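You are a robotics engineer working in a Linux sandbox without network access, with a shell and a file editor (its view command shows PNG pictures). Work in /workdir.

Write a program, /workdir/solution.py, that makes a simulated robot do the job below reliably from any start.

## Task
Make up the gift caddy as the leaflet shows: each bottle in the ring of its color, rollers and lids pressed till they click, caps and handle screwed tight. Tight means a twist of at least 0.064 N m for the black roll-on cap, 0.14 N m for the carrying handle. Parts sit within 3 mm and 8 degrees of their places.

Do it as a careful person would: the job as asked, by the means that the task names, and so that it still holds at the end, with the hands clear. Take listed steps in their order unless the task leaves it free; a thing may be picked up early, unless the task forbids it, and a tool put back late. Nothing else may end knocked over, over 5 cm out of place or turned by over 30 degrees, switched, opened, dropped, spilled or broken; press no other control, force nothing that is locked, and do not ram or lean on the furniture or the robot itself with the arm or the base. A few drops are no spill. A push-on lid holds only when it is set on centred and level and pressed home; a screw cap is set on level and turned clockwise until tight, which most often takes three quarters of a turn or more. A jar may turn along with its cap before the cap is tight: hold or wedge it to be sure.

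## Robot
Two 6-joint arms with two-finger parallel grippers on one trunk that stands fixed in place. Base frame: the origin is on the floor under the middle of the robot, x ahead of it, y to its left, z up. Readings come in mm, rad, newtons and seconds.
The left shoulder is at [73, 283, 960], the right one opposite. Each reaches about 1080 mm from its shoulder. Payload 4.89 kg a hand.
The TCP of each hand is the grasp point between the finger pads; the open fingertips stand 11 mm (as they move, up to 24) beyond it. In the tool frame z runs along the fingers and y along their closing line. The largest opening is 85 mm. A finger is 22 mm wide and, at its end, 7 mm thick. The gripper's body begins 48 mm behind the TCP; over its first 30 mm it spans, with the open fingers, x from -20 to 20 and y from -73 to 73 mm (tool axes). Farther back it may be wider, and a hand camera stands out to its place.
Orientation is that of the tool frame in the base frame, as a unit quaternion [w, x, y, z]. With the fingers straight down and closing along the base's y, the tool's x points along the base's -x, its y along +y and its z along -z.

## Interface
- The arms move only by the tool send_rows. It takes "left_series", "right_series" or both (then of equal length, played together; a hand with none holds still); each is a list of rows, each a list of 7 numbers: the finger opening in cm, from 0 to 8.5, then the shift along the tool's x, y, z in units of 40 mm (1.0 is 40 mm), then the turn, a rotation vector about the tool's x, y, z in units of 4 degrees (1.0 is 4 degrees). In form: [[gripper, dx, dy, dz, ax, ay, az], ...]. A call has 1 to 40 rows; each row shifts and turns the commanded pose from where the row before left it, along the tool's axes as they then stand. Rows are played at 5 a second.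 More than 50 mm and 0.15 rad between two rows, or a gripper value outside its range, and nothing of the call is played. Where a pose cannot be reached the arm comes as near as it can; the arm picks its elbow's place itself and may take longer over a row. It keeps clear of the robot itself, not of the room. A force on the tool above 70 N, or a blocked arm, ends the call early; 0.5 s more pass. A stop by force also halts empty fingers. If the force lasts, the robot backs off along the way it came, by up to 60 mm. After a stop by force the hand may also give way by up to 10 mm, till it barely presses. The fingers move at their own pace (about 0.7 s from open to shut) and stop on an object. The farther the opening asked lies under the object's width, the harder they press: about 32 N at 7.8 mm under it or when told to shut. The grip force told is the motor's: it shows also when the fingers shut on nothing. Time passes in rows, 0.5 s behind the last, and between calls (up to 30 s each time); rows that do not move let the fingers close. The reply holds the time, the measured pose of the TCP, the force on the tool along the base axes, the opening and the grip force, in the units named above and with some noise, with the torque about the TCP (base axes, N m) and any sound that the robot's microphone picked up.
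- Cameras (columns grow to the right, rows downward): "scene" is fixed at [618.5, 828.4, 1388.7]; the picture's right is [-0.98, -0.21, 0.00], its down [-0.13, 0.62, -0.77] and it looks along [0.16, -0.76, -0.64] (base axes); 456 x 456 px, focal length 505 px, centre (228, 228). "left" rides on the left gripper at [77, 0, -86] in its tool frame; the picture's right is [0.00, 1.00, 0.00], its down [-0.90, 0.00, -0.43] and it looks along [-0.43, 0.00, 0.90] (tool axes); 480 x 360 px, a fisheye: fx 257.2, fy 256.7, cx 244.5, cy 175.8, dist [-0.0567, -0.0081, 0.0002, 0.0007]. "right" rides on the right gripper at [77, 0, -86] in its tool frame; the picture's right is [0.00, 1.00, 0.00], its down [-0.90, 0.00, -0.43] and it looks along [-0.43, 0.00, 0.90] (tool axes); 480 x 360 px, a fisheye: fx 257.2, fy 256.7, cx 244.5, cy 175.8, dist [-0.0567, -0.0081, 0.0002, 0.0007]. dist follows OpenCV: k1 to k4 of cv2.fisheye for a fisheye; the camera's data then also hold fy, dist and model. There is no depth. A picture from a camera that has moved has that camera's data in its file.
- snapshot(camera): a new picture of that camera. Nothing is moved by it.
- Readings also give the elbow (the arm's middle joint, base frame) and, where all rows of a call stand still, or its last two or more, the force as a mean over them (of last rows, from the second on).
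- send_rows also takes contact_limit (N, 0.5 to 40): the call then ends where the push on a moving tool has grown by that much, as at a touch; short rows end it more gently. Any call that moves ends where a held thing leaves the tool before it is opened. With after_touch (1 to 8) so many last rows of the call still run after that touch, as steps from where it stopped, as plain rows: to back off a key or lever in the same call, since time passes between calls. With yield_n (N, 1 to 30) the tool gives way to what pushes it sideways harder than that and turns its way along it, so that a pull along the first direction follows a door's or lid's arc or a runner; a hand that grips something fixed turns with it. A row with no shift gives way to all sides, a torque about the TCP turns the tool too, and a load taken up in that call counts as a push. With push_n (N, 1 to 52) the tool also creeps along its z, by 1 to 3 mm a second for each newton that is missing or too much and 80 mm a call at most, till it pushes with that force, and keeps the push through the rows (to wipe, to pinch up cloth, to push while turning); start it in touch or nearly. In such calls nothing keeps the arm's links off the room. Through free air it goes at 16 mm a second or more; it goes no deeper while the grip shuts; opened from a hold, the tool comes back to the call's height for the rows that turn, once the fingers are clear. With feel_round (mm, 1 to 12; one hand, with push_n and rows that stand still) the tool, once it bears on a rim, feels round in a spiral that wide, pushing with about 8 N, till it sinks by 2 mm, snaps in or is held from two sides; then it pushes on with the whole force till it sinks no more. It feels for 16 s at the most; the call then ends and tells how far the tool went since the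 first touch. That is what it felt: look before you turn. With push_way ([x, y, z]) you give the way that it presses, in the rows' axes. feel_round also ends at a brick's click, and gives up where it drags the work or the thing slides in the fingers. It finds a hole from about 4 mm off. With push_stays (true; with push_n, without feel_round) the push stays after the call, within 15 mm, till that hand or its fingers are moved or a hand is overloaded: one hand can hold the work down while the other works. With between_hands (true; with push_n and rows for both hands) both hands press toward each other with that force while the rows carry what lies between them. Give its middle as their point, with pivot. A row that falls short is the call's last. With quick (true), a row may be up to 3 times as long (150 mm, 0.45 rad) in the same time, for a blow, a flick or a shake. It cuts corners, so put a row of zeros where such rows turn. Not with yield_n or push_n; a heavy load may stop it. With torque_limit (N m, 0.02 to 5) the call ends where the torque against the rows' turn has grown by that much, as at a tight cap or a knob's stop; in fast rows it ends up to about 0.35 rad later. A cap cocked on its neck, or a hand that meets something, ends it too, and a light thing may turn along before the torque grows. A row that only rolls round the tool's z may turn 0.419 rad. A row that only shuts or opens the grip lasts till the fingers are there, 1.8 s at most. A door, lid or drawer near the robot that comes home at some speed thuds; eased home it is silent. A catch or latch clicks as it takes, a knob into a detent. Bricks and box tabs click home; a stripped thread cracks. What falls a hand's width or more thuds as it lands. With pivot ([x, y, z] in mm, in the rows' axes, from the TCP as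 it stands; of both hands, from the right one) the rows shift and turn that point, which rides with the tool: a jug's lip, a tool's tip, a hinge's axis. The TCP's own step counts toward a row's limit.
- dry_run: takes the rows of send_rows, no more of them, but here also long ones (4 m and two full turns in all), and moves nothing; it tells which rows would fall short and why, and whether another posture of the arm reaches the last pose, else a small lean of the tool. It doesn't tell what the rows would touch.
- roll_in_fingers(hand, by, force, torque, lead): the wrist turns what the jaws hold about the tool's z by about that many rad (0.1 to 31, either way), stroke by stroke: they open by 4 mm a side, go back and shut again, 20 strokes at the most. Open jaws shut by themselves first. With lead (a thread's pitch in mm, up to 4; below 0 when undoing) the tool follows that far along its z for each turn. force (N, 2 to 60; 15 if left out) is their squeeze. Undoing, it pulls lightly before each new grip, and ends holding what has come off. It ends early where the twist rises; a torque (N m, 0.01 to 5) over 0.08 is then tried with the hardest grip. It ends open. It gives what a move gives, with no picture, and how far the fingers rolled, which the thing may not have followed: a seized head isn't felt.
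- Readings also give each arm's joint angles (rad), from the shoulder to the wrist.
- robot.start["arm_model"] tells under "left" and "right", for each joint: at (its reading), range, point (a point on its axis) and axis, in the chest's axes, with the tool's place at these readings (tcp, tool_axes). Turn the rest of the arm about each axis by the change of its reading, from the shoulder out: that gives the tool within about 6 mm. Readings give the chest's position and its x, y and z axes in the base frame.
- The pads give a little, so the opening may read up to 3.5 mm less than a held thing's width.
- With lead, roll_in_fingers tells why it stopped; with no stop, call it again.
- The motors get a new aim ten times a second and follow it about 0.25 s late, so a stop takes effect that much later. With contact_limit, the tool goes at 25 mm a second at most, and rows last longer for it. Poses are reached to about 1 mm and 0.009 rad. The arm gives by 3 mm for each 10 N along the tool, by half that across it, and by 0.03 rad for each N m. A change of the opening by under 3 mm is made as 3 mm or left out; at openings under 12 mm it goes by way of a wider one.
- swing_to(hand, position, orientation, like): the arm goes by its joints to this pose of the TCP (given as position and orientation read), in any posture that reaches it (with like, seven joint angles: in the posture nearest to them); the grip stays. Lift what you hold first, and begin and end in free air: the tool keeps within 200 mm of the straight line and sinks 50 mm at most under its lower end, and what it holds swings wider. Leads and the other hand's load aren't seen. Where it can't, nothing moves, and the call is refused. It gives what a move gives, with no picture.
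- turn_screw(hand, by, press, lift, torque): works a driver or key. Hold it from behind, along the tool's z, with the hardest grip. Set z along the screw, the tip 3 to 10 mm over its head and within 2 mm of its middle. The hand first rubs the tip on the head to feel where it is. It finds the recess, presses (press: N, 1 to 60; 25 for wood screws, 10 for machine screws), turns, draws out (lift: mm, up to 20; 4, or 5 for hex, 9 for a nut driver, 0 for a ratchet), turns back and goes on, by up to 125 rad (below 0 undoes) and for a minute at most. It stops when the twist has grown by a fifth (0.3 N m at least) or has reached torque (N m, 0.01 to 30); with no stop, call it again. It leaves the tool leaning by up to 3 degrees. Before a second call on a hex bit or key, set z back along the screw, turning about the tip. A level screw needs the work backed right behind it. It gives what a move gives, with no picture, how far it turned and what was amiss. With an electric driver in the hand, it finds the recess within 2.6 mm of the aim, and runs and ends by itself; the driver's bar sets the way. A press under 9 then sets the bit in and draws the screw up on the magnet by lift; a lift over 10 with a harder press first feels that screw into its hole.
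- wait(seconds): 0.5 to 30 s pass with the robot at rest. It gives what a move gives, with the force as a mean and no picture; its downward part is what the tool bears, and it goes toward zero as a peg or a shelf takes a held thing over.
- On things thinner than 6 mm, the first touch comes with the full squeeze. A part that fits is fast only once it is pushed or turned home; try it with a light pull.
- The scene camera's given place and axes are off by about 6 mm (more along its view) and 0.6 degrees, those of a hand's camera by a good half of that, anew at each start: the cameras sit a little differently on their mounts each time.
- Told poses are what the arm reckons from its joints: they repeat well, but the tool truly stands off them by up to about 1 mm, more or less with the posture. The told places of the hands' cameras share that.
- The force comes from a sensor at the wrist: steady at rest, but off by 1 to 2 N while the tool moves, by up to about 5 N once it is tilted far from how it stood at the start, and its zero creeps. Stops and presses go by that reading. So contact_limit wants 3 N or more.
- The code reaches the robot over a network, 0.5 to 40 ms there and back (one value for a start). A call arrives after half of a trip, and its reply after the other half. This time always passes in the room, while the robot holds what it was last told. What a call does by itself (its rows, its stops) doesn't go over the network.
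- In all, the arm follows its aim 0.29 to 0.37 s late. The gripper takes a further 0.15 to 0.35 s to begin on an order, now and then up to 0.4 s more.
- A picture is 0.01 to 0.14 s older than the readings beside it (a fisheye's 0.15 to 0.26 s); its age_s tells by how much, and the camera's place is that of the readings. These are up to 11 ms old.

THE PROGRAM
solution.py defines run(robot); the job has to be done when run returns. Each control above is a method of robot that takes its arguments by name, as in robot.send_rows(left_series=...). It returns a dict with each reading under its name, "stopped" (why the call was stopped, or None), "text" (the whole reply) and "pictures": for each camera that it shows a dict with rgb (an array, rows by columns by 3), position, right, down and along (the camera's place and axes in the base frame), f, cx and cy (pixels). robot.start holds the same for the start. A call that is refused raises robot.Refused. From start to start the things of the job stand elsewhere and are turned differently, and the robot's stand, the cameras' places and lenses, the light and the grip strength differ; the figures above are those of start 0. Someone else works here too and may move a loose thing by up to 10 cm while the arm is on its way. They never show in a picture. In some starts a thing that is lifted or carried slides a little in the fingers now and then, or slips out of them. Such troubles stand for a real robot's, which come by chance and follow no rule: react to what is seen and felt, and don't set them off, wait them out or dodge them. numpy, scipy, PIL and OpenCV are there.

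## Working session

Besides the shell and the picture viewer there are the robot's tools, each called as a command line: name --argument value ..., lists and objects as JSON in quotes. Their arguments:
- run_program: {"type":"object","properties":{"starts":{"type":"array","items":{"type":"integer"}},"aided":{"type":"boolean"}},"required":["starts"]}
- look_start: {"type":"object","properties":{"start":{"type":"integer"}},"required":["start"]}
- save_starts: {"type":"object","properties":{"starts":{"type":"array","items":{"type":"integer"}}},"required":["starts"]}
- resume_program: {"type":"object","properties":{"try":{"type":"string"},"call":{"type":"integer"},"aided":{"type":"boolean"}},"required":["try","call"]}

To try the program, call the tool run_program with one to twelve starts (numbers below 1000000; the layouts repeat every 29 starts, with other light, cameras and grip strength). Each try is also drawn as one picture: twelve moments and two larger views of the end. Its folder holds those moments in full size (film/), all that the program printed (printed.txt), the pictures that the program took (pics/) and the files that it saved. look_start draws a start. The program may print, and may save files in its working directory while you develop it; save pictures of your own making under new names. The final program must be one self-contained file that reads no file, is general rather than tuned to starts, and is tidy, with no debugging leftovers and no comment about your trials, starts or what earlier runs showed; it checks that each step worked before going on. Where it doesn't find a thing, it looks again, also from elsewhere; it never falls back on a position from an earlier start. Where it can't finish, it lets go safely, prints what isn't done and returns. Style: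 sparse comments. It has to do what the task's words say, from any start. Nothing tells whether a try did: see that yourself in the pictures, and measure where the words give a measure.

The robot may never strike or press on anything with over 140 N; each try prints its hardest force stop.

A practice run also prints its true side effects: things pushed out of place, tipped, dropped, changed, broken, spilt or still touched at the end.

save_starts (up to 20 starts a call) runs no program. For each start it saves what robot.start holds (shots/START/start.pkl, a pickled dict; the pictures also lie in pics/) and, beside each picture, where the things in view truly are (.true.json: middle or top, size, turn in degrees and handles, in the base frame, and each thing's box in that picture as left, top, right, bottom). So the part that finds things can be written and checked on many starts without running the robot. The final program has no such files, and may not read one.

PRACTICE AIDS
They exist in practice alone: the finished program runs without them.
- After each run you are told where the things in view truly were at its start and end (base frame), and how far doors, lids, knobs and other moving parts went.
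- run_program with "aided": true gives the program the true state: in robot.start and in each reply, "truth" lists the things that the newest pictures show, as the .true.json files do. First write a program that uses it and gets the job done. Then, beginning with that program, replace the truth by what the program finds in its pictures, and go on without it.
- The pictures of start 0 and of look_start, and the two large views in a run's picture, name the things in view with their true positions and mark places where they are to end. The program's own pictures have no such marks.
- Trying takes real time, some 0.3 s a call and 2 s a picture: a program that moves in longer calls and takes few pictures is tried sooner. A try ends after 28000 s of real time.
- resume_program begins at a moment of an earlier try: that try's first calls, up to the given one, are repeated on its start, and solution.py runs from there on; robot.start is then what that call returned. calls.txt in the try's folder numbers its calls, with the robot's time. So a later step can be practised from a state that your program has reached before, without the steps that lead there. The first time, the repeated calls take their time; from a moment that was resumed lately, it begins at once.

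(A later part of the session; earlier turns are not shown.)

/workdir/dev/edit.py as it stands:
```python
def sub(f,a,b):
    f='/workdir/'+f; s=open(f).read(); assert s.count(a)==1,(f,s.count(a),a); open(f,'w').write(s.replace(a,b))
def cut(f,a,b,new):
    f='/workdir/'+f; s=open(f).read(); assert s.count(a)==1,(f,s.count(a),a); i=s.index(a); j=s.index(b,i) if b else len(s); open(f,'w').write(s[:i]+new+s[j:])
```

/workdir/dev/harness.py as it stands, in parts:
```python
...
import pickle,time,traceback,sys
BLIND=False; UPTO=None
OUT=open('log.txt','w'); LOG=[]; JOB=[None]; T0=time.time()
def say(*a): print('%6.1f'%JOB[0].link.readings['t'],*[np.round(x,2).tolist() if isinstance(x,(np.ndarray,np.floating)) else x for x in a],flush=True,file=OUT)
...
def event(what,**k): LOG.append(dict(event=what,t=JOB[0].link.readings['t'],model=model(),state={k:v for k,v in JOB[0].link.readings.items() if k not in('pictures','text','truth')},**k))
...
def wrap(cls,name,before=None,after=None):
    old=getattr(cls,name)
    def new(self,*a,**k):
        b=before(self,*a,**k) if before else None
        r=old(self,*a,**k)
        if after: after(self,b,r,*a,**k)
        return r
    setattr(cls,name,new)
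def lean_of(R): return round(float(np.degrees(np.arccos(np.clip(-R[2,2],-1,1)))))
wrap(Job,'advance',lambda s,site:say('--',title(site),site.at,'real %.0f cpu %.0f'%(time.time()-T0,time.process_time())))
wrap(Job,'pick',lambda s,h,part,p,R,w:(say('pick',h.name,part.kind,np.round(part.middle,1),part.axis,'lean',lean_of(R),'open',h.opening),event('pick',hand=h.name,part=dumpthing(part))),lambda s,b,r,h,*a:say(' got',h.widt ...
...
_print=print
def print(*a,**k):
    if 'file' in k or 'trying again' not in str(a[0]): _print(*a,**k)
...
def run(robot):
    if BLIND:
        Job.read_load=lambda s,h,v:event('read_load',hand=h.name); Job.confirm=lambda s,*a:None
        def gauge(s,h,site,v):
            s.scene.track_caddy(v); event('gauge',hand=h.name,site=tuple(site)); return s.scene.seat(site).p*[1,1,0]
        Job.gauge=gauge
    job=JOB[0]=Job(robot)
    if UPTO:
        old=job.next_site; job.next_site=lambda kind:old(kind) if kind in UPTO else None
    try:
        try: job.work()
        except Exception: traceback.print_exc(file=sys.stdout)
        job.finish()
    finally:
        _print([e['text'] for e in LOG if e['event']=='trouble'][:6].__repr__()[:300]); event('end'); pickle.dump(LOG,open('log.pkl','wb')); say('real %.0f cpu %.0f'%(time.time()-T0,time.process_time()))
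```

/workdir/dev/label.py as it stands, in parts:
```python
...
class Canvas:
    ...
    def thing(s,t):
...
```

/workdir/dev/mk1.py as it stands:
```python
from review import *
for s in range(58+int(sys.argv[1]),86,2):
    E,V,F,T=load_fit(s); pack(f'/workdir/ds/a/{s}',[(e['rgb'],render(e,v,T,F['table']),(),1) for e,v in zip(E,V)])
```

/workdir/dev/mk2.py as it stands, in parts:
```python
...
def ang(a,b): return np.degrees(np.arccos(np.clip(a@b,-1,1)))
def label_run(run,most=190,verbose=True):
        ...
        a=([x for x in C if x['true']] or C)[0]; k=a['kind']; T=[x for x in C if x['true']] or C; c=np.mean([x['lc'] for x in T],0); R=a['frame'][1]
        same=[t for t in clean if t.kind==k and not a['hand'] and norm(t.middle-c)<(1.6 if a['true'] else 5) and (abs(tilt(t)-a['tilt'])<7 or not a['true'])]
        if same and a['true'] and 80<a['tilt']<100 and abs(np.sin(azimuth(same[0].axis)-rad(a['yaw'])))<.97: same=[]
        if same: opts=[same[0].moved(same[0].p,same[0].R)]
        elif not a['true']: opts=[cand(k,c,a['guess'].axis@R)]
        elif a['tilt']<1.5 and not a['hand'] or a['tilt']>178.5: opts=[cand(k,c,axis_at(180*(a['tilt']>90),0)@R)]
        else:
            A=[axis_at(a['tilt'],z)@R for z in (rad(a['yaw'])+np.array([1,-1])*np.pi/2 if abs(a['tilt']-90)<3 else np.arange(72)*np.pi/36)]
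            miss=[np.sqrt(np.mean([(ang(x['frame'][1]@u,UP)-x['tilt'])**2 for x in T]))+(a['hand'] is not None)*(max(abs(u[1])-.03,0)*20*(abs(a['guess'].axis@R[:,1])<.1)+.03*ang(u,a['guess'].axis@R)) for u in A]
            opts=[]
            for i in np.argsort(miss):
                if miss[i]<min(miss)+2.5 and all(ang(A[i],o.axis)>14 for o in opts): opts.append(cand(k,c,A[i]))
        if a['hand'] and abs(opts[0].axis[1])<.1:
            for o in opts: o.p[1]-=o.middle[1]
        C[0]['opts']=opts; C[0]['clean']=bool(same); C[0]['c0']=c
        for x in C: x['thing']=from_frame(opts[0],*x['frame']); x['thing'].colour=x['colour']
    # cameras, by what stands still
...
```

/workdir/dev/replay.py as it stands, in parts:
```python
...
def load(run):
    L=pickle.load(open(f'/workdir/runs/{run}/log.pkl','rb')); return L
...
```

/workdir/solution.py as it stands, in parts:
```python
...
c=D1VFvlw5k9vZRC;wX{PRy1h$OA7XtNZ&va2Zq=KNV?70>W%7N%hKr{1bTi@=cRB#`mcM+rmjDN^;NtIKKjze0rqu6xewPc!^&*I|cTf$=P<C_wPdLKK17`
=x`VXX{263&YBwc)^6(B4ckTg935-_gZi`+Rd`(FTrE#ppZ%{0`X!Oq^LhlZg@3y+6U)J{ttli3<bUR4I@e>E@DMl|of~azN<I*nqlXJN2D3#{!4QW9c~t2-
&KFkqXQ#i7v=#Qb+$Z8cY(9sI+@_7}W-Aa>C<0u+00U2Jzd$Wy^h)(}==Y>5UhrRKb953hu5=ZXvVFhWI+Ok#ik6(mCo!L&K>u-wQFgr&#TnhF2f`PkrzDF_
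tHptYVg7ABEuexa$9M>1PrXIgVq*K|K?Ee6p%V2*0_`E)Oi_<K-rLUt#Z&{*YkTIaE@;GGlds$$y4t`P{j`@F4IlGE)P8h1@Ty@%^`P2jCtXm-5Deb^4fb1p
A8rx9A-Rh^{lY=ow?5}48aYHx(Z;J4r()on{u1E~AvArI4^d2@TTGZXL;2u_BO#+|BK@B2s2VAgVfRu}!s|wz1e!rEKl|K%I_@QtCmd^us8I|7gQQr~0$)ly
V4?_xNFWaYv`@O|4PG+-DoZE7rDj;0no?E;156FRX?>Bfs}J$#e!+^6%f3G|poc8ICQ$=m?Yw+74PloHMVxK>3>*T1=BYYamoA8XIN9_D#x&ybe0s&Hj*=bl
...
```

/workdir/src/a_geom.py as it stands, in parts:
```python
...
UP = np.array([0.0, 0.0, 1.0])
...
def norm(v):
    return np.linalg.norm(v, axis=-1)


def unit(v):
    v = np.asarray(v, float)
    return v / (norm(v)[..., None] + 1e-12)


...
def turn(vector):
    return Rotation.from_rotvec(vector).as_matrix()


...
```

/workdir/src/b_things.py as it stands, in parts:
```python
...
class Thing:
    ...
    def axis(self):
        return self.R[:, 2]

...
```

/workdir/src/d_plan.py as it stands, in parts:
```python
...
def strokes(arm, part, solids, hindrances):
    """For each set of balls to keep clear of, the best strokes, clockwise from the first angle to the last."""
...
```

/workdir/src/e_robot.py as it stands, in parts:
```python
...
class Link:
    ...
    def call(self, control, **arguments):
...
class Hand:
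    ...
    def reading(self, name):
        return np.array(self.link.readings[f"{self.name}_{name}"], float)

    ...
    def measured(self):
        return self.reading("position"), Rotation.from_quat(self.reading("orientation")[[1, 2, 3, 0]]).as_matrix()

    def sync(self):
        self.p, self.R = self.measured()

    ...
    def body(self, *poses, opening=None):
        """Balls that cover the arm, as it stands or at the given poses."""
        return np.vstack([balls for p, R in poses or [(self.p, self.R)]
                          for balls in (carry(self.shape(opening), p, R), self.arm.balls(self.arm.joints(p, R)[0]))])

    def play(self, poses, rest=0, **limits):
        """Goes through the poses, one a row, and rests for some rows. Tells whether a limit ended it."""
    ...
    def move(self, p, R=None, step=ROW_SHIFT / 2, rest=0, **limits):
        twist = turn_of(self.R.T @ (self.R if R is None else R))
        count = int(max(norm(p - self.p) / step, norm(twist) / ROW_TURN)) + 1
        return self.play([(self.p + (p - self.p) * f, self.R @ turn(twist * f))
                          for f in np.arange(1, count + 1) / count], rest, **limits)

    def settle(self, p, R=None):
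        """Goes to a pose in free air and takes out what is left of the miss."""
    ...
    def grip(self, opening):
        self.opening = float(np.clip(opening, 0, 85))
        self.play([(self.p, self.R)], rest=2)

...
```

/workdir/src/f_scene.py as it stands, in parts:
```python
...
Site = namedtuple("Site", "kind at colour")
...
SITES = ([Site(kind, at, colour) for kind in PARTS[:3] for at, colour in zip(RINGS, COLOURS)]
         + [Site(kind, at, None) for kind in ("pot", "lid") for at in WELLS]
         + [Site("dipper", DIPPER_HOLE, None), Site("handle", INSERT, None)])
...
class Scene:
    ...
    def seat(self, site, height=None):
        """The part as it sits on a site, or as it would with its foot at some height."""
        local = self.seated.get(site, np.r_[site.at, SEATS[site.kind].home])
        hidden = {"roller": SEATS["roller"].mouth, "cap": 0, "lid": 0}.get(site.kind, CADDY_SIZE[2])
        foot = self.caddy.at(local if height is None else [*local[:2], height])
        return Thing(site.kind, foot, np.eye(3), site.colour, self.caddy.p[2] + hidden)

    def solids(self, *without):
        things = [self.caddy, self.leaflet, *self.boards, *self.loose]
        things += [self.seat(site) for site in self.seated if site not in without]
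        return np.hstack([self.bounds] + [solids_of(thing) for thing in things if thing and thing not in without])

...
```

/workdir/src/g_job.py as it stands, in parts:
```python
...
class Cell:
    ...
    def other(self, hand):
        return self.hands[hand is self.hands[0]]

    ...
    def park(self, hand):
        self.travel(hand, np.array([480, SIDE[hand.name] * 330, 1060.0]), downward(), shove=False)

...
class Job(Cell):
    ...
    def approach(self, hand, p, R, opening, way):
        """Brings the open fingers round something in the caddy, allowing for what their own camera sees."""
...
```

View /workdir/v/a.png

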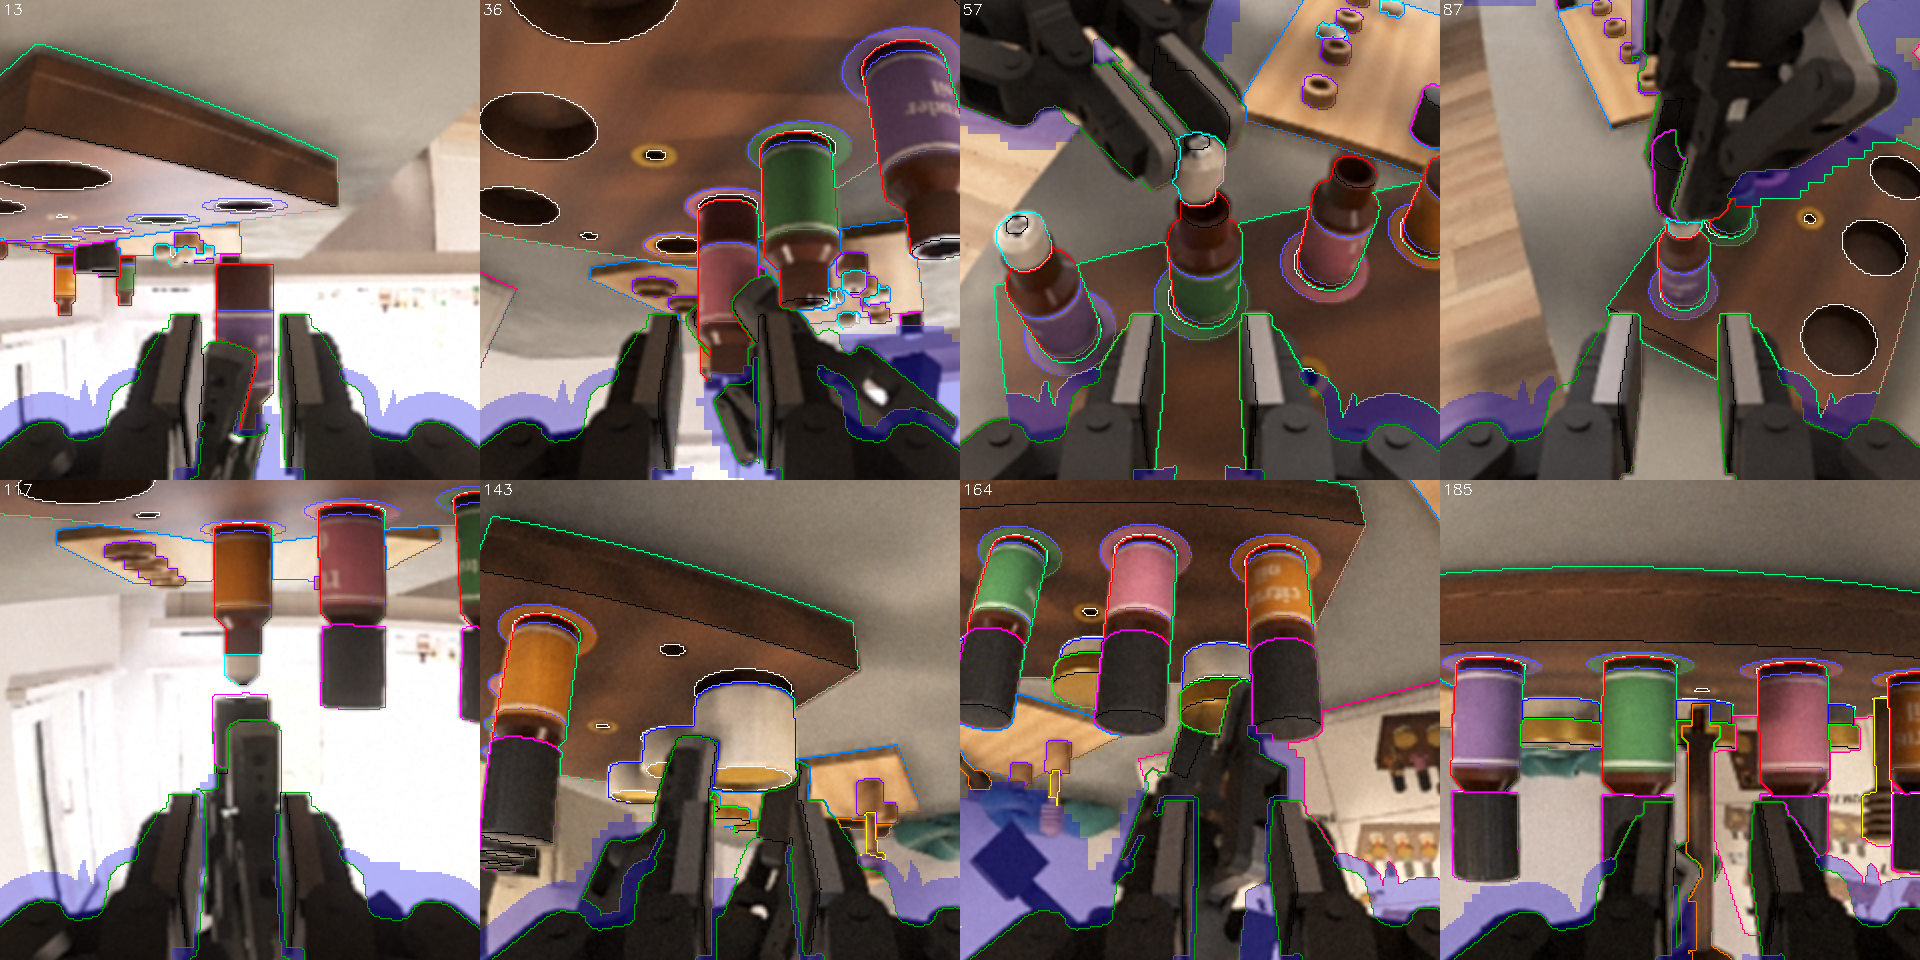

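```bash
cd /workdir/dev && export OPENBLAS_NUM_THREADS=1 && (nohup sh -c "python mk2.py b 024_start89 024_start91 024_start92 024_start93 024_start94; python mk1.py 0" > m2.log 2>&1 &) ; (nohup sh -c "python mk2.py b 024_start95 024_start96 024_start97 024_start98 024_start100; python mk1.py 1" > m3.log 2>&1 &); cat ../build.py; sed -n 498,508p ../runs/023_start88/calls.txt | cut -c1-150; grep -n -A12 "cap" ../runs/023_start88/log.txt | sed -n 1,40p | cut -c1-140; df -h /workdir | tail -1
```

```text
import sys,glob,pickle,lzma,base64,numpy as np
net=pickle.load(open(sys.argv[1],'rb')); raw=b''
for W,b in net:
    sc=(np.abs(W).max(0)/127+1e-12).astype('<f4'); raw+=np.array(W.shape,'<u2').tobytes()+sc.tobytes()+b.astype('<f4').tobytes()+np.rint(W/sc).astype('i1').tobytes()
t=base64.b85encode(lzma.compress(raw,preset=9)).decode()
src='\n\n'.join(open(f).read() for f in sorted(glob.glob('/workdir/src/[a-y]_*.py')))
src+='\n\n# The weights of the net in segment().\nWEIGHTS = """\n'+'\n'.join(t[i:i+120] for i in range(0,len(t),120))+'\n"""\n'
for extra in sys.argv[2:]: src+='\n'+(open(extra).read() if extra.endswith('.py') else extra)+'\n'
open('/workdir/solution.py','w').write(src); print(len(src))
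498 917.8 s send_rows
499 918.6 s send_rows
500 920.7 s send_rows
501 923.6 s send_rows
502 925.3 s send_rows
503 927.6 s send_rows
504 927.6 s snapshot
505 927.7 s snapshot
506 932.9 s send_rows
507 940.9 s send_rows
508 942.4 s send_rows
/dev/vda        252G  3.7G   78G   5% /grep: ../runs/023_start88/log.txt: No such file or directory
```

```bash
cd /workdir/dev && cat > resume.py <<'E'
# python resume.py run time net extra...   : builds a solution that goes on from the state at the first event at or after that time
import sys,pickle,base64,lzma,subprocess,numpy as np,glob
run,t=sys.argv[1],float(sys.argv[2]); L=pickle.load(open(f'/workdir/runs/{run}/log.pkl','rb')); e=[e for e in L if e['t']>=t-.06][0]
calls=[l.split() for l in open(f'/workdir/runs/{run}/calls.txt') if l.split()[0].isdigit()]; n=[c for c in calls if float(c[1])<=e['t']+.051][-1]
S=pickle.load(open(sorted(glob.glob('/workdir/shots/*/start.pkl'))[0],'rb'))
def plain(x):
    if isinstance(x,np.ndarray): return ('nd',x.dtype.descr if x.dtype.names else x.dtype.str,x.shape,x.tobytes())
    if isinstance(x,dict): return {k:plain(v) for k,v in x.items()}
    if isinstance(x,(list,tuple)): return type(x)(map(plain,x))
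    return x.item() if isinstance(x,np.generic) else x
blob=base64.b85encode(lzma.compress(pickle.dumps(plain((e['model'],{k:S[k] for k in('arm_model','chest position')},e['state']))))).decode()
open('/tmp/res.py','w').write('RESUME=%r\n'%blob)
subprocess.run(['python','/workdir/build.py',sys.argv[3],'/workdir/dev/harness.py','/tmp/res.py',*sys.argv[4:]]); print('event',e['event'],e['t'],'call',n)
E
python - <<'E'
from edit import *
sub('dev/harness.py',"BLIND=False; UPTO=None","BLIND=False; UPTO=None; RESUME=None; TEST=None")
sub('dev/harness.py',"    job=JOB[0]=Job(robot)\n","""    if RESUME:
        def unplain(x):
            if isinstance(x,tuple) and x and x[0]=='nd': return np.frombuffer(x[3],np.dtype(x[1])).reshape(x[2]).copy()
            if isinstance(x,dict): return {k:unplain(v) for k,v in x.items()}
            return type(x)(map(unplain,x)) if isinstance(x,(list,tuple)) else x
        m,more,st=unplain(pickle.loads(lzma.decompress(base64.b85decode(RESUME))))
        for k,v in {**st,**more}.items(): robot.start.setdefault(k,v)
    job=JOB[0]=Job(robot)
    if RESUME:
        s=job.scene; thing=lambda a:a and Thing(*a[:4]); s.caddy=thing(m['caddy']); s.boards=[*map(thing,m['boards'])]; s.leaflet=thing(m['leaflet']); s.loose={thing(a):1. for a in m['loose']}
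        s.seated={Site(*k):v for k,v in m['seated'].items()}; s.bounds=m['bounds']; s.bare=m['bare']; job.done={Site(*k) for k in m['done']}; job.turned={k:0. for k in s.seated}
        for h in job.hands:
            h.load=thing(m['loads'][h.name]); h.mount.p,h.mount.R=m['mounts'][h.name]
            if h.load: h.opening=h.width-8
        job.survey=lambda *a:event('survey')
    if TEST: job.work=lambda:TEST(job)
""")
sub('dev/harness.py',"wrap(Job,'advance',lambda s,site:say(","wrap(Job,'advance',lambda s,site:event('advance',site=tuple(site)) or say(")
E
grep -n -m3 -A3 -- "-- lavender cap" ../runs/024_start90/log.txt | cut -c1-150; grep -A60 -- "-- lavender cap" ../runs/024_start90/log.txt | grep -E "stroke|--" | head -14 | cut -c1-140
```

```text
152: 747.7 -- lavender cap (-84, 46) real 1067 cpu 66
153- 760.1 pick left cap [807.7, 241.1, 765.5] [0.0, 0.0, 1.0] lean 15 open 43.6
154- 770.9  got 25.9
155- 784.4    #448 probe l [686.0, 35.9, 870.8] F [0.68, 1.13, 0.82] Tz 0.04 w 25.9  
--
158: 793.2 -- lavender cap (-84, 46) real 1131 cpu 70
159- 819.8    #467 stroke l [686.6, 45.9, 847.7] F [-0.67, 1.81, 1.6] Tz 0.08 w 25.2  
160- 821.7    #468 screw l [691.7, 39.1, 847.2] F [-0.8, 1.8, 4.2] Tz 0.15 w 25.2  
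161- 823.6    #469 screw l [690.7, 30.1, 847.0] F [2.0, 3.3, 3.6] Tz 0.19 w 25.2  
 747.7 -- lavender cap (-84, 46) real 1067 cpu 66
 793.2 -- lavender cap (-84, 46) real 1131 cpu 70
 819.8    #467 stroke l [686.6, 45.9, 847.7] F [-0.67, 1.81, 1.6] Tz 0.08 w 25.2  
 848.7    #484 stroke l [687.2, 47.1, 845.1] F [-0.67, 1.68, 1.5] Tz 0.08 w 25.6  
 884.3    #511 stroke l [687.3, 47.4, 843.5] F [-0.82, 1.55, 0.98] Tz 0.08 w 25.9  
 897.8 -- green cap (-28, 46) real 1315 cpu 71
 946.4 -- green cap (-28, 46) real 1371 cpu 74
1070.5 -- rose cap (28, 46) real 1603 cpu 75
1122.9 -- rose cap (28, 46) real 1668 cpu 77
1203.2 -- citrus cap (84, 46) real 1818 cpu 78
1258.1 -- citrus cap (84, 46) real 1885 cpu 80
```

```bash
cd /workdir/dev && export OPENBLAS_NUM_THREADS=1 && cat > /tmp/t1.py <<'E'
def TEST(job):
    scene=job.scene; site=SITES[8]; hand=job.hands[0]; other=job.hands[1]; job.park(other)
    plan=next(strokes(hand.arm,scene.seat(site),scene.solids(site),[other.body()])); width=plan.grasp.width
    _print('plan',plan.first,plan.last,lean_of(plan.grasp.R))
    def pose(angle,sink=0.):
        spin=turn(UP*angle); return scene.seat(site).p+spin@plan.grasp.p-UP*sink,spin@plan.grasp.R
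    job.approach(hand,*pose(plan.first),width+10,-UP*40); total=0
    for bear in (1.5,1.5,6,6,6,10,10):
        hand.grip(width-8); zero=hand.reading('torque')[2]; z0=hand.measured()[0][2]; angle=plan.first; out=[]; last=max(plan.last,plan.first-3.2)
        while angle>last+.01:
            A=np.maximum(angle-np.arange(1,4)*np.pi/24,last); hand.play([*map(pose,A,bear+(plan.first-A)*3/2/np.pi)]); angle=A[-1]
            F=hand.reading('force'); out.append('%.2f/%.0f/%.0f/%.1f'%(hand.reading('torque')[2]-zero,F[2],norm(F[:2]),hand.measured()[0][2]-z0))
            if hand.reading('torque')[2]-zero>.25: break
        total+=plan.first-angle; hand.move(*pose(angle,0),rest=2); dz=hand.measured()[0][2]-z0
        _print('bear',bear,'total %.1f'%total,' '.join(out))
        hand.grip(width+10); scene.seated[site][2]=max(scene.seated[site][2]-(plan.first-angle)*3/2/np.pi,71.5)
        hand.play([*map(pose,np.linspace(angle,plan.first,2+int((plan.first-angle)/.3)))],quick=True); hand.sync(); hand.settle(*pose(plan.first))
    hand.move(hand.p+UP*40)
E
python resume.py 024_start90 793.2 net2.pkl /tmp/t1.py
```

```text
246777
event look 793.2 call ['452', '793.2', 's', 'send_rows']
```

resume_program --try "024_start90" --call 452 --aided true

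```text
start 90: the program ran to its end; ended at 915 s after 79 calls; force stops 0; side effects: none; picture: runs/025_start90/film.png
truly, at the start (base frame, mm): caddy block middle [775.0, 54.0, 752.0], turned 39.0 degrees; lavender roll-on bottle middle [944.0, 276.0, 777.0], turned 127.0 degrees; tea tree roll-on bottle middle [841.0, 457.0, 777.0], turned 149.0 degrees; rose roll-on bottle middle [979.0, 300.0, 753.0], turned 87.0 degrees; citrus roll-on bottle middle [886.0, 353.0, 787.0], turned -90.0 degrees; honey balm pot middle [804.0, -156.0, 767.0], turned -87.0 degrees; honey balm pot middle [808.0, -231.0, 767.0], turned -87.0 degrees; honey balm pot middle [743.0, -377.0, 757.0], turned -157.0 degrees; small honey dipper middle [885.0, -177.0, 794.0], turned -87.0 degrees; ball roller middle [765.0, 312.0, 758.0], turned -70.0 degrees; black roll-on cap middle [704.0, 465.0, 755.0], turned 68.0 degrees; ball roller middle [727.0, 317.0, 758.0], turned -106.0 degrees; black roll-on cap middle [834.0, 354.0, 765.0], turned -44.0 degrees; ball roller middle [765.0, 401.0, 758.0], turned -73.0 degrees; black roll-on cap middle [841.0, 297.0, 765.0], turned -27.0 degrees; ball roller middle [733.0, 241.0, 765.0], turned -90.0 degrees
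truly, at the end (base frame, mm): caddy block middle [775.0, 54.0, 752.0], turned 39.0 degrees; lavender roll-on bottle middle [681.0, 36.0, 786.0], turned -120.0 degrees; tea tree roll-on bottle middle [726.0, 72.0, 786.0], turned 114.0 degrees; rose roll-on bottle middle [768.0, 108.0, 786.0], turned 87.0 degrees; citrus roll-on bottle middle [811.0, 142.0, 786.0], turned -107.0 degrees; honey balm pot middle [804.0, -156.0, 767.0], turned -87.0 degrees; honey balm pot middle [808.0, -231.0, 767.0], turned -87.0 degrees; honey balm pot middle [743.0, -377.0, 757.0], turned -157.0 degrees; small honey dipper middle [885.0, -177.0, 794.0], turned -87.0 degrees; ball roller middle [726.0, 72.0, 826.0], turned 159.0 degrees; black roll-on cap middle [704.0, 465.0, 755.0], turned 68.0 degrees; ball roller middle [811.0, 142.0, 826.0], turned -172.0 degrees; black roll-on cap middle [834.0, 354.0, 765.0], turned -44.0 degrees; ball roller middle [768.0, 108.0, 826.0], turned -136.0 degrees; black roll-on cap middle [841.0, 297.0, 765.0], turned -27.0 degrees; black roll-on cap middle [681.0, 36.0, 827.0], turned 13.0 degrees
plan -5.6286868376817125 -7.199483164476609 23
bear 1.5 total 1.6 0.05/6/3/-0.3 0.05/5/2/-0.4 0.05/4/2/-0.8 0.03/5/2/-1.1
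bear 1.5 total 3.1 0.07/4/3/-0.1 0.09/4/3/0.0 0.04/4/2/-0.3 0.07/3/1/-0.4
bear 6 total 4.7 0.06/15/4/-0.3 0.04/15/3/-0.5 0.05/14/3/-0.6 0.07/14/2/-0.6
bear 6 total 6.3 0.06/14/3/-0.4 0.07/14/3/-0.7 0.09/13/3/-1.0 0.07/13/2/-1.2
bear 6 total 7.9 0.04/14/3/-0.3 0.05/14/2/-0.5 0.08/14/2/-0.6 0.06/14/2/-0.8
bear 10 total 9.4 0.07/24/4/-0.7 0.08/25/2/-0.7 0.08/24/3/-0.9 0.11/24/2/-1.2
bear 10 total 11.0 0.05/25/5/-0.6 0.10/21/3/-2.5 0.11/20/4/-2.6 0.11/19/2/-3.8
Not done: lavender cap, green cap, rose cap, citrus cap, pot, pot, pot, lid, lid, lid, dipper, handle
[]
```

```bash
cd /workdir/dev && export OPENBLAS_NUM_THREADS=1 && cat > /tmp/t1.py <<'E'
def TEST(job):
    scene=job.scene; site=SITES[8]; hand=job.hands[0]; other=job.hands[1]; job.park(other)
    plan=next(strokes(hand.arm,scene.seat(site),scene.solids(site),[other.body()])); width=plan.grasp.width
    _print('plan',plan.first,plan.last,lean_of(plan.grasp.R)); axis=scene.seat(site).p
    def pose(angle,sink=0.,side=0.):
        spin=turn(UP*angle); return scene.seat(site).p+spin@plan.grasp.p-UP*sink+side*unit((scene.caddy.p-axis)*[1,1,0]),spin@plan.grasp.R
    def twist(): return (hand.reading('torque')+np.cross((hand.measured()[0]-axis)/1000,hand.reading('force')))[2]
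    job.approach(hand,*pose(plan.first),width+10,-UP*40); total=0
    for bear,side in ((6,0),(6,2),(6,3),(6,4),(6,3),(6,3),(6,2),(6,3),(6,4),(6,0)):
        hand.grip(width+10); zero=twist(); f0=hand.reading('force'); hand.grip(width-8); z0=hand.measured()[0][2]; angle=plan.first; out=[]; last=max(plan.last,plan.first-3.2)
        hand.move(*pose(angle,bear)); 
        while angle>last+.01:
            A=np.maximum(angle-np.arange(1,4)*np.pi/24,last); hand.play([pose(a,bear+(plan.first-a)*3/2/np.pi,side) for a in A]); angle=A[-1]
            F=hand.reading('force')-f0; out.append('%.2f/%.0f/%.0f/%.1f'%(twist()-zero,F[2],norm(F[:2]),hand.measured()[0][2]-z0))
            if twist()-zero>.28: break
        total+=plan.first-angle; hand.move(*pose(angle,0),rest=2); dz=hand.measured()[0][2]-z0
        tr=hand.link.call('snapshot',camera='left')['truth']; tr=[(t['name'][:3],t['centre'],t['yaw']) for t in tr if norm(np.subtract(t['centre'][:2],axis[:2]))<9 or 'caddy' in t['name']]
        _print(bear,side,'total %.1f'%total,' '.join(out),' '.join('%s %.0f %.0f'%(n,c[2 if n!='cad' else 0],y) for n,c,y in tr))
        hand.grip(width+10); scene.seated[site][2]=max(scene.seated[site][2]-(plan.first-angle)*3/2/np.pi,71.5)
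        hand.play([*map(pose,np.linspace(angle,plan.first,2+int((plan.first-angle)/.3)))],quick=True); hand.sync(); hand.settle(*pose(plan.first))
    hand.move(hand.p+UP*40)
E
python resume.py 024_start90 793.2 net2.pkl /tmp/t1.py; cat m2.log m3.log | grep -v Warn | cut -c1-200
```

```text
247314
event look 793.2 call ['452', '793.2', 's', 'send_rows']
Traceback (most recent call last):
  File "/workdir/dev/mk2.py", line 141, in <module>
    t=time.time(); out=label_run(run)
                       ~~~~~~~~~^^^^^
  File "/workdir/dev/mk2.py", line 75, in label_run
    miss=[np.sqrt(np.mean([(ang(x['frame'][1]@u,UP)-x['tilt'])**2 for x in T]))+(a['hand'] is not None)*(max(abs(u[1])-.03,0)*20*(abs(a['guess'].axis@R[:,1])<.1)+.03*ang(u,a['guess'].axis@R)) for u in
                                                                                                                                      ^^^^^^^^^^^^^^^
AttributeError: 'NoneType' object has no attribute 'axis'
Traceback (most recent call last):
  File "/workdir/dev/mk2.py", line 141, in <module>
    t=time.time(); out=label_run(run)
                       ~~~~~~~~~^^^^^
  File "/workdir/dev/mk2.py", line 75, in label_run
    miss=[np.sqrt(np.mean([(ang(x['frame'][1]@u,UP)-x['tilt'])**2 for x in T]))+(a['hand'] is not None)*(max(abs(u[1])-.03,0)*20*(abs(a['guess'].axis@R[:,1])<.1)+.03*ang(u,a['guess'].axis@R)) for u in
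                                                                                                                                      ^^^^^^^^^^^^^^^
AttributeError: 'NoneType' object has no attribute 'axis'
```

resume_program --try "024_start90" --call 452 --aided true

```text
start 90: the program ran to its end; ended at 981 s after 139 calls; force stops 0; side effects: none; picture: runs/026_start90/film.png
truly, at the start (base frame, mm): caddy block middle [775.0, 54.0, 752.0], turned 39.0 degrees; lavender roll-on bottle middle [944.0, 276.0, 777.0], turned 127.0 degrees; tea tree roll-on bottle middle [841.0, 457.0, 777.0], turned 149.0 degrees; rose roll-on bottle middle [979.0, 300.0, 753.0], turned 87.0 degrees; citrus roll-on bottle middle [886.0, 353.0, 787.0], turned -90.0 degrees; honey balm pot middle [804.0, -156.0, 767.0], turned -87.0 degrees; honey balm pot middle [808.0, -231.0, 767.0], turned -87.0 degrees; honey balm pot middle [743.0, -377.0, 757.0], turned -157.0 degrees; small honey dipper middle [885.0, -177.0, 794.0], turned -87.0 degrees; ball roller middle [765.0, 312.0, 758.0], turned -70.0 degrees; black roll-on cap middle [704.0, 465.0, 755.0], turned 68.0 degrees; ball roller middle [727.0, 317.0, 758.0], turned -106.0 degrees; black roll-on cap middle [834.0, 354.0, 765.0], turned -44.0 degrees; ball roller middle [765.0, 401.0, 758.0], turned -73.0 degrees; black roll-on cap middle [841.0, 297.0, 765.0], turned -27.0 degrees; ball roller middle [733.0, 241.0, 765.0], turned -90.0 degrees
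truly, at the end (base frame, mm): caddy block middle [776.0, 54.0, 752.0], turned 39.0 degrees; lavender roll-on bottle middle [682.0, 37.0, 786.0], turned -23.0 degrees; tea tree roll-on bottle middle [726.0, 72.0, 786.0], turned 114.0 degrees; rose roll-on bottle middle [768.0, 108.0, 786.0], turned 87.0 degrees; citrus roll-on bottle middle [811.0, 143.0, 786.0], turned -107.0 degrees; honey balm pot middle [804.0, -156.0, 767.0], turned -87.0 degrees; honey balm pot middle [808.0, -231.0, 767.0], turned -87.0 degrees; honey balm pot middle [743.0, -377.0, 757.0], turned -157.0 degrees; small honey dipper middle [885.0, -177.0, 794.0], turned -87.0 degrees; ball roller middle [726.0, 72.0, 826.0], turned 159.0 degrees; black roll-on cap middle [704.0, 465.0, 755.0], turned 68.0 degrees; ball roller middle [811.0, 143.0, 826.0], turned -172.0 degrees; black roll-on cap middle [834.0, 354.0, 765.0], turned -44.0 degrees; ball roller middle [768.0, 108.0, 826.0], turned -136.0 degrees; black roll-on cap middle [841.0, 297.0, 765.0], turned -27.0 degrees; black roll-on cap middle [682.0, 37.0, 827.0], turned 110.0 degrees
plan -5.6286868376817125 -7.199483164476609 23
6 0 total 1.6 0.05/13/1/-0.5 0.07/13/1/-0.8 0.05/12/1/-0.6 0.04/12/2/-1.1 cad 775 39 lav 786 -41 bla 831 -177
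6 2 total 3.1 0.09/13/3/-0.3 0.10/13/3/-0.6 0.08/14/1/-0.7 0.08/12/2/-1.0 cad 775 39 lav 786 -43 bla 830 93
6 3 total 4.7 0.06/15/3/-0.2 0.09/15/1/-0.5 0.06/14/2/-0.7 0.07/14/4/-1.1 cad 775 39 lav 786 -46 bla 829 3
6 4 total 6.3 0.09/13/4/-0.3 0.10/13/3/-0.3 0.11/13/3/-0.7 0.11/12/4/-0.9 cad 775 39 lav 787 -45 bla 829 -88
6 3 total 7.9 0.07/11/4/-0.1 0.06/11/3/-0.2 0.07/13/2/-0.4 0.07/12/4/-0.7 cad 775 39 lav 787 -45 bla 829 -177
6 3 total 9.4 0.07/12/4/0.0 0.08/11/3/-0.2 0.07/10/3/-0.4 0.16/12/3/-0.6 cad 776 39 lav 787 -47 bla 828 93
6 2 total 11.0 0.12/11/4/0.2 0.13/13/3/0.1 0.14/13/3/0.1 0.10/12/2/0.0 cad 776 39 lav 786 -129 bla 827 3
6 3 total 12.6 0.10/14/4/-0.1 0.17/13/3/-0.1 0.16/13/3/-0.2 0.13/12/2/-0.3 cad 776 39 lav 786 141 bla 827 -87
6 4 total 14.1 0.10/13/3/-0.3 0.13/12/2/-1.1 0.17/12/2/-1.2 0.16/12/5/-1.0 cad 776 39 lav 786 67 bla 827 -161
6 0 total 15.7 0.11/13/2/-0.2 0.12/15/2/-0.2 0.11/15/2/-0.2 0.11/14/1/-0.3 cad 776 39 lav 786 -23 bla 827 110
Not done: lavender cap, green cap, rose cap, citrus cap, pot, pot, pot, lid, lid, lid, dipper, handle
[]
```

```bash
cd /workdir/dev && export OPENBLAS_NUM_THREADS=1 && pgrep -fa "mk[12].py"; python - <<'E'
from edit import *
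sub('dev/mk2.py',"+(a['hand'] is not None)*(max(abs(u[1])-.03,0)*20*(abs(a['guess'].axis@R[:,1])<.1)+.03*ang(u,a['guess'].axis@R)) for u in A]","+(max(abs(u[1])-.03,0)*20*(abs(a['guess'].axis@R[:,1])<.1)+.03*ang(u,a['guess'].axis@R) if a['hand'] else 0) for u in A]")
E
ls -la --time-style=full-iso ../ds/a | sed -n '4,7p;$p'; (nohup sh -c "python mk2.py b 024_start89 024_start91 024_start92 024_start93 024_start94" > m2.log 2>&1 &) ; (nohup sh -c "python mk2.py b 024_start95 024_start96 024_start97 024_start98 024_start100" > m3.log 2>&1 &)
python - <<'E'
import pickle
L=pickle.load(open('/workdir/runs/024_start90/log.pkl','rb'))
for e in L:
    if e['event']=='look' and 780<e['t']<950:
        print(e['t'],[(t['name'][:5],t['centre'][2],t['yaw']) for t in e['truth'] if abs(t['centre'][0]-681)<5 and abs(t['centre'][1]-36)<5])
E
grep -A40 -- "793.2 -- lavender cap" ../runs/024_start90/log.txt | head -12 | cut -c1-140; grep -c . ../runs/024_start90/log.txt
```

```text
-rw-r--r-- 1 agent agent 17971328 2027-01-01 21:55:57.668982227 +0000 58.npy
-rw-r--r-- 1 agent agent   265376 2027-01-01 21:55:57.672533174 +0000 58.pkl
-rw-r--r-- 1 agent agent 17971328 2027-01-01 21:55:57.628982225 +0000 59.npy
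-rw-r--r-- 1 agent agent   264525 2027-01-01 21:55:57.634733947 +0000 59.pkl
-rw-r--r-- 1 agent agent   265536 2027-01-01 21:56:36.936746578 +0000 85.pkl
780.3 [('laven', 786.0, -40.0), ('ball ', 826.0, 29.0)]
780.3 [('laven', 786.0, -40.0), ('ball ', 826.0, 29.0)]
793.2 [('laven', 786.0, -40.0), ('ball ', 826.0, 29.0)]
793.2 [('laven', 786.0, -40.0), ('ball ', 826.0, 29.0)]
801.4 [('laven', 786.0, -40.0), ('ball ', 826.0, 29.0)]
812.8 [('laven', 786.0, -40.0), ('ball ', 826.0, 29.0)]
897.8 [('laven', 786.0, -40.0), ('ball ', 826.0, 29.0)]
897.8 [('laven', 786.0, -40.0), ('ball ', 826.0, 29.0)]
902.4 [('laven', 786.0, -40.0), ('ball ', 826.0, 29.0)]
906.1 [('laven', 786.0, -40.0), ('ball ', 826.0, 29.0)]
912.1 [('laven', 786.0, -40.0), ('ball ', 826.0, 29.0)]
922.7 [('laven', 786.0, -40.0), ('ball ', 826.0, 29.0)]
930.4 [('laven', 786.0, -40.0), ('ball ', 826.0, 29.0)]
930.4 [('laven', 786.0, -40.0), ('ball ', 826.0, 29.0)]
930.4 [('laven', 786.0, -40.0), ('ball ', 826.0, 29.0)]
933.2 [('laven', 786.0, -40.0), ('ball ', 826.0, 29.0)]
933.2 [('laven', 786.0, -40.0), ('ball ', 826.0, 29.0)]
946.4 [('laven', 786.0, -40.0), ('ball ', 826.0, 29.0)]
946.4 [('laven', 786.0, -40.0), ('ball ', 826.0, 29.0)]
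 793.2 -- lavender cap (-84, 46) real 1131 cpu 70
 819.8    #467 stroke l [686.6, 45.9, 847.7] F [-0.67, 1.81, 1.6] Tz 0.08 w 25.2  
 821.7    #468 screw l [691.7, 39.1, 847.2] F [-0.8, 1.8, 4.2] Tz 0.15 w 25.2  
 823.6    #469 screw l [690.7, 30.1, 847.0] F [2.0, 3.3, 3.6] Tz 0.19 w 25.2  
 825.4    #470 screw l [686.5, 26.2, 846.6] F [2.28, 0.47, 3.2] Tz 0.15 w 25.2  
 835.5    #476 screw l [692.4, 39.6, 845.8] F [-0.1, 1.0, 3.7] Tz 0.17 w 25.9  
 837.4    #477 screw l [691.1, 30.4, 845.5] F [1.6, -0.7, 2.7] Tz 0.22 w 25.9  
 838.4    #478 screw l [688.9, 28.1, 845.6] F [2.8, -1.7, 3.8] Tz 0.21 w 25.9  
 839.5    #479 screw l [686.7, 26.5, 845.3] F [2.2, -3.0, 3.2] Tz 0.16 w 25.9  
 848.7    #484 stroke l [687.2, 47.1, 845.1] F [-0.67, 1.68, 1.5] Tz 0.08 w 25.6  
 849.8    #485 screw l [689.7, 45.4, 844.9] F [-0.2, 2.8, 4.1] Tz 0.12 w 25.6  
 850.8    #486 screw l [691.5, 42.6, 844.7] F [1.3, 2.0, 3.6] Tz 0.17 w 25.6  
458
```

```bash
cd /workdir/dev && export OPENBLAS_NUM_THREADS=1 && sed -i 's/for bear,side in (.*):$/for bear,side in ((2,0),(2,0),(2,0),(6,6),(6,6),(6,6),(6,6),(6,8),(7,10),(6,-8)):/' /tmp/t1.py && python resume.py 024_start90 793.2 net2.pkl /tmp/t1.py
```

```text
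247316
event look 793.2 call ['452', '793.2', 's', 'send_rows']
```

resume_program --try "024_start90" --call 452 --aided true

```text
start 90: the program ran to its end; ended at 981 s after 139 calls; force stops 0; side effects: none; picture: runs/027_start90/film.png
truly, at the start (base frame, mm): caddy block middle [775.0, 54.0, 752.0], turned 39.0 degrees; lavender roll-on bottle middle [944.0, 276.0, 777.0], turned 127.0 degrees; tea tree roll-on bottle middle [841.0, 457.0, 777.0], turned 149.0 degrees; rose roll-on bottle middle [979.0, 300.0, 753.0], turned 87.0 degrees; citrus roll-on bottle middle [886.0, 353.0, 787.0], turned -90.0 degrees; honey balm pot middle [804.0, -156.0, 767.0], turned -87.0 degrees; honey balm pot middle [808.0, -231.0, 767.0], turned -87.0 degrees; honey balm pot middle [743.0, -377.0, 757.0], turned -157.0 degrees; small honey dipper middle [885.0, -177.0, 794.0], turned -87.0 degrees; ball roller middle [765.0, 312.0, 758.0], turned -70.0 degrees; black roll-on cap middle [704.0, 465.0, 755.0], turned 68.0 degrees; ball roller middle [727.0, 317.0, 758.0], turned -106.0 degrees; black roll-on cap middle [834.0, 354.0, 765.0], turned -44.0 degrees; ball roller middle [765.0, 401.0, 758.0], turned -73.0 degrees; black roll-on cap middle [841.0, 297.0, 765.0], turned -27.0 degrees; ball roller middle [733.0, 241.0, 765.0], turned -90.0 degrees
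truly, at the end (base frame, mm): caddy block middle [775.0, 54.0, 752.0], turned 39.0 degrees; lavender roll-on bottle middle [682.0, 36.0, 786.0], turned -17.0 degrees; tea tree roll-on bottle middle [726.0, 72.0, 786.0], turned 114.0 degrees; rose roll-on bottle middle [768.0, 108.0, 786.0], turned 87.0 degrees; citrus roll-on bottle middle [811.0, 143.0, 786.0], turned -107.0 degrees; honey balm pot middle [804.0, -156.0, 767.0], turned -87.0 degrees; honey balm pot middle [808.0, -231.0, 767.0], turned -87.0 degrees; honey balm pot middle [743.0, -377.0, 757.0], turned -157.0 degrees; small honey dipper middle [885.0, -177.0, 794.0], turned -87.0 degrees; ball roller middle [726.0, 72.0, 826.0], turned 158.0 degrees; black roll-on cap middle [704.0, 465.0, 755.0], turned 68.0 degrees; ball roller middle [811.0, 143.0, 826.0], turned -172.0 degrees; black roll-on cap middle [834.0, 354.0, 765.0], turned -44.0 degrees; ball roller middle [768.0, 108.0, 826.0], turned -136.0 degrees; black roll-on cap middle [841.0, 297.0, 765.0], turned -27.0 degrees; black roll-on cap middle [682.0, 36.0, 827.0], turned 115.0 degrees
plan -5.6286868376817125 -7.199483164476609 23
2 0 total 1.6 0.09/4/1/-0.1 0.07/7/1/-0.3 0.08/6/1/-0.7 0.05/6/1/-0.8 cad 775 39 lav 786 -43 bla 831 -177
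2 0 total 3.1 0.05/4/0/-0.2 0.09/5/1/-0.4 0.08/4/1/-0.4 0.09/6/2/-0.7 cad 775 39 lav 786 -50 bla 830 93
2 0 total 4.7 0.08/6/2/-0.4 0.10/6/2/-0.5 0.06/6/2/-0.7 0.11/5/3/-0.8 cad 775 39 lav 786 -52 bla 829 3
6 6 total 6.3 0.07/13/3/-0.2 0.11/12/4/-0.4 0.09/12/4/-0.4 0.11/12/7/-0.9 cad 775 39 lav 786 -59 bla 829 -88
6 6 total 7.9 0.14/11/5/-0.2 0.11/10/4/-0.2 0.13/11/3/-0.3 0.08/10/5/-0.7 cad 776 39 lav 788 -63 bla 830 -179
6 6 total 9.4 0.09/16/5/-0.5 0.10/15/4/-0.6 0.04/14/5/-0.7 0.07/14/6/-1.1 cad 776 39 lav 786 -66 bla 827 91
6 6 total 11.0 0.19/14/4/0.1 0.17/15/3/-0.1 0.18/15/3/-0.1 0.16/14/5/-0.2 cad 776 39 lav 786 -130 bla 827 2
6 8 total 12.6 0.16/14/5/-0.1 0.20/13/3/-0.3 0.19/15/5/-0.4 0.20/14/8/-0.3 cad 776 39 lav 787 139 bla 828 -88
7 10 total 14.1 0.12/13/3/-0.4 0.17/12/3/-0.5 0.15/11/7/-1.2 0.24/12/8/-1.6 cad 776 39 lav 788 68 bla 829 -160
6 -8 total 15.7 0.12/11/3/0.5 0.15/14/4/0.2 0.19/13/6/0.1 0.13/13/6/-0.3 cad 775 39 lav 786 -17 bla 827 115
Not done: lavender cap, green cap, rose cap, citrus cap, pot, pot, pot, lid, lid, lid, dipper, handle
[]
```

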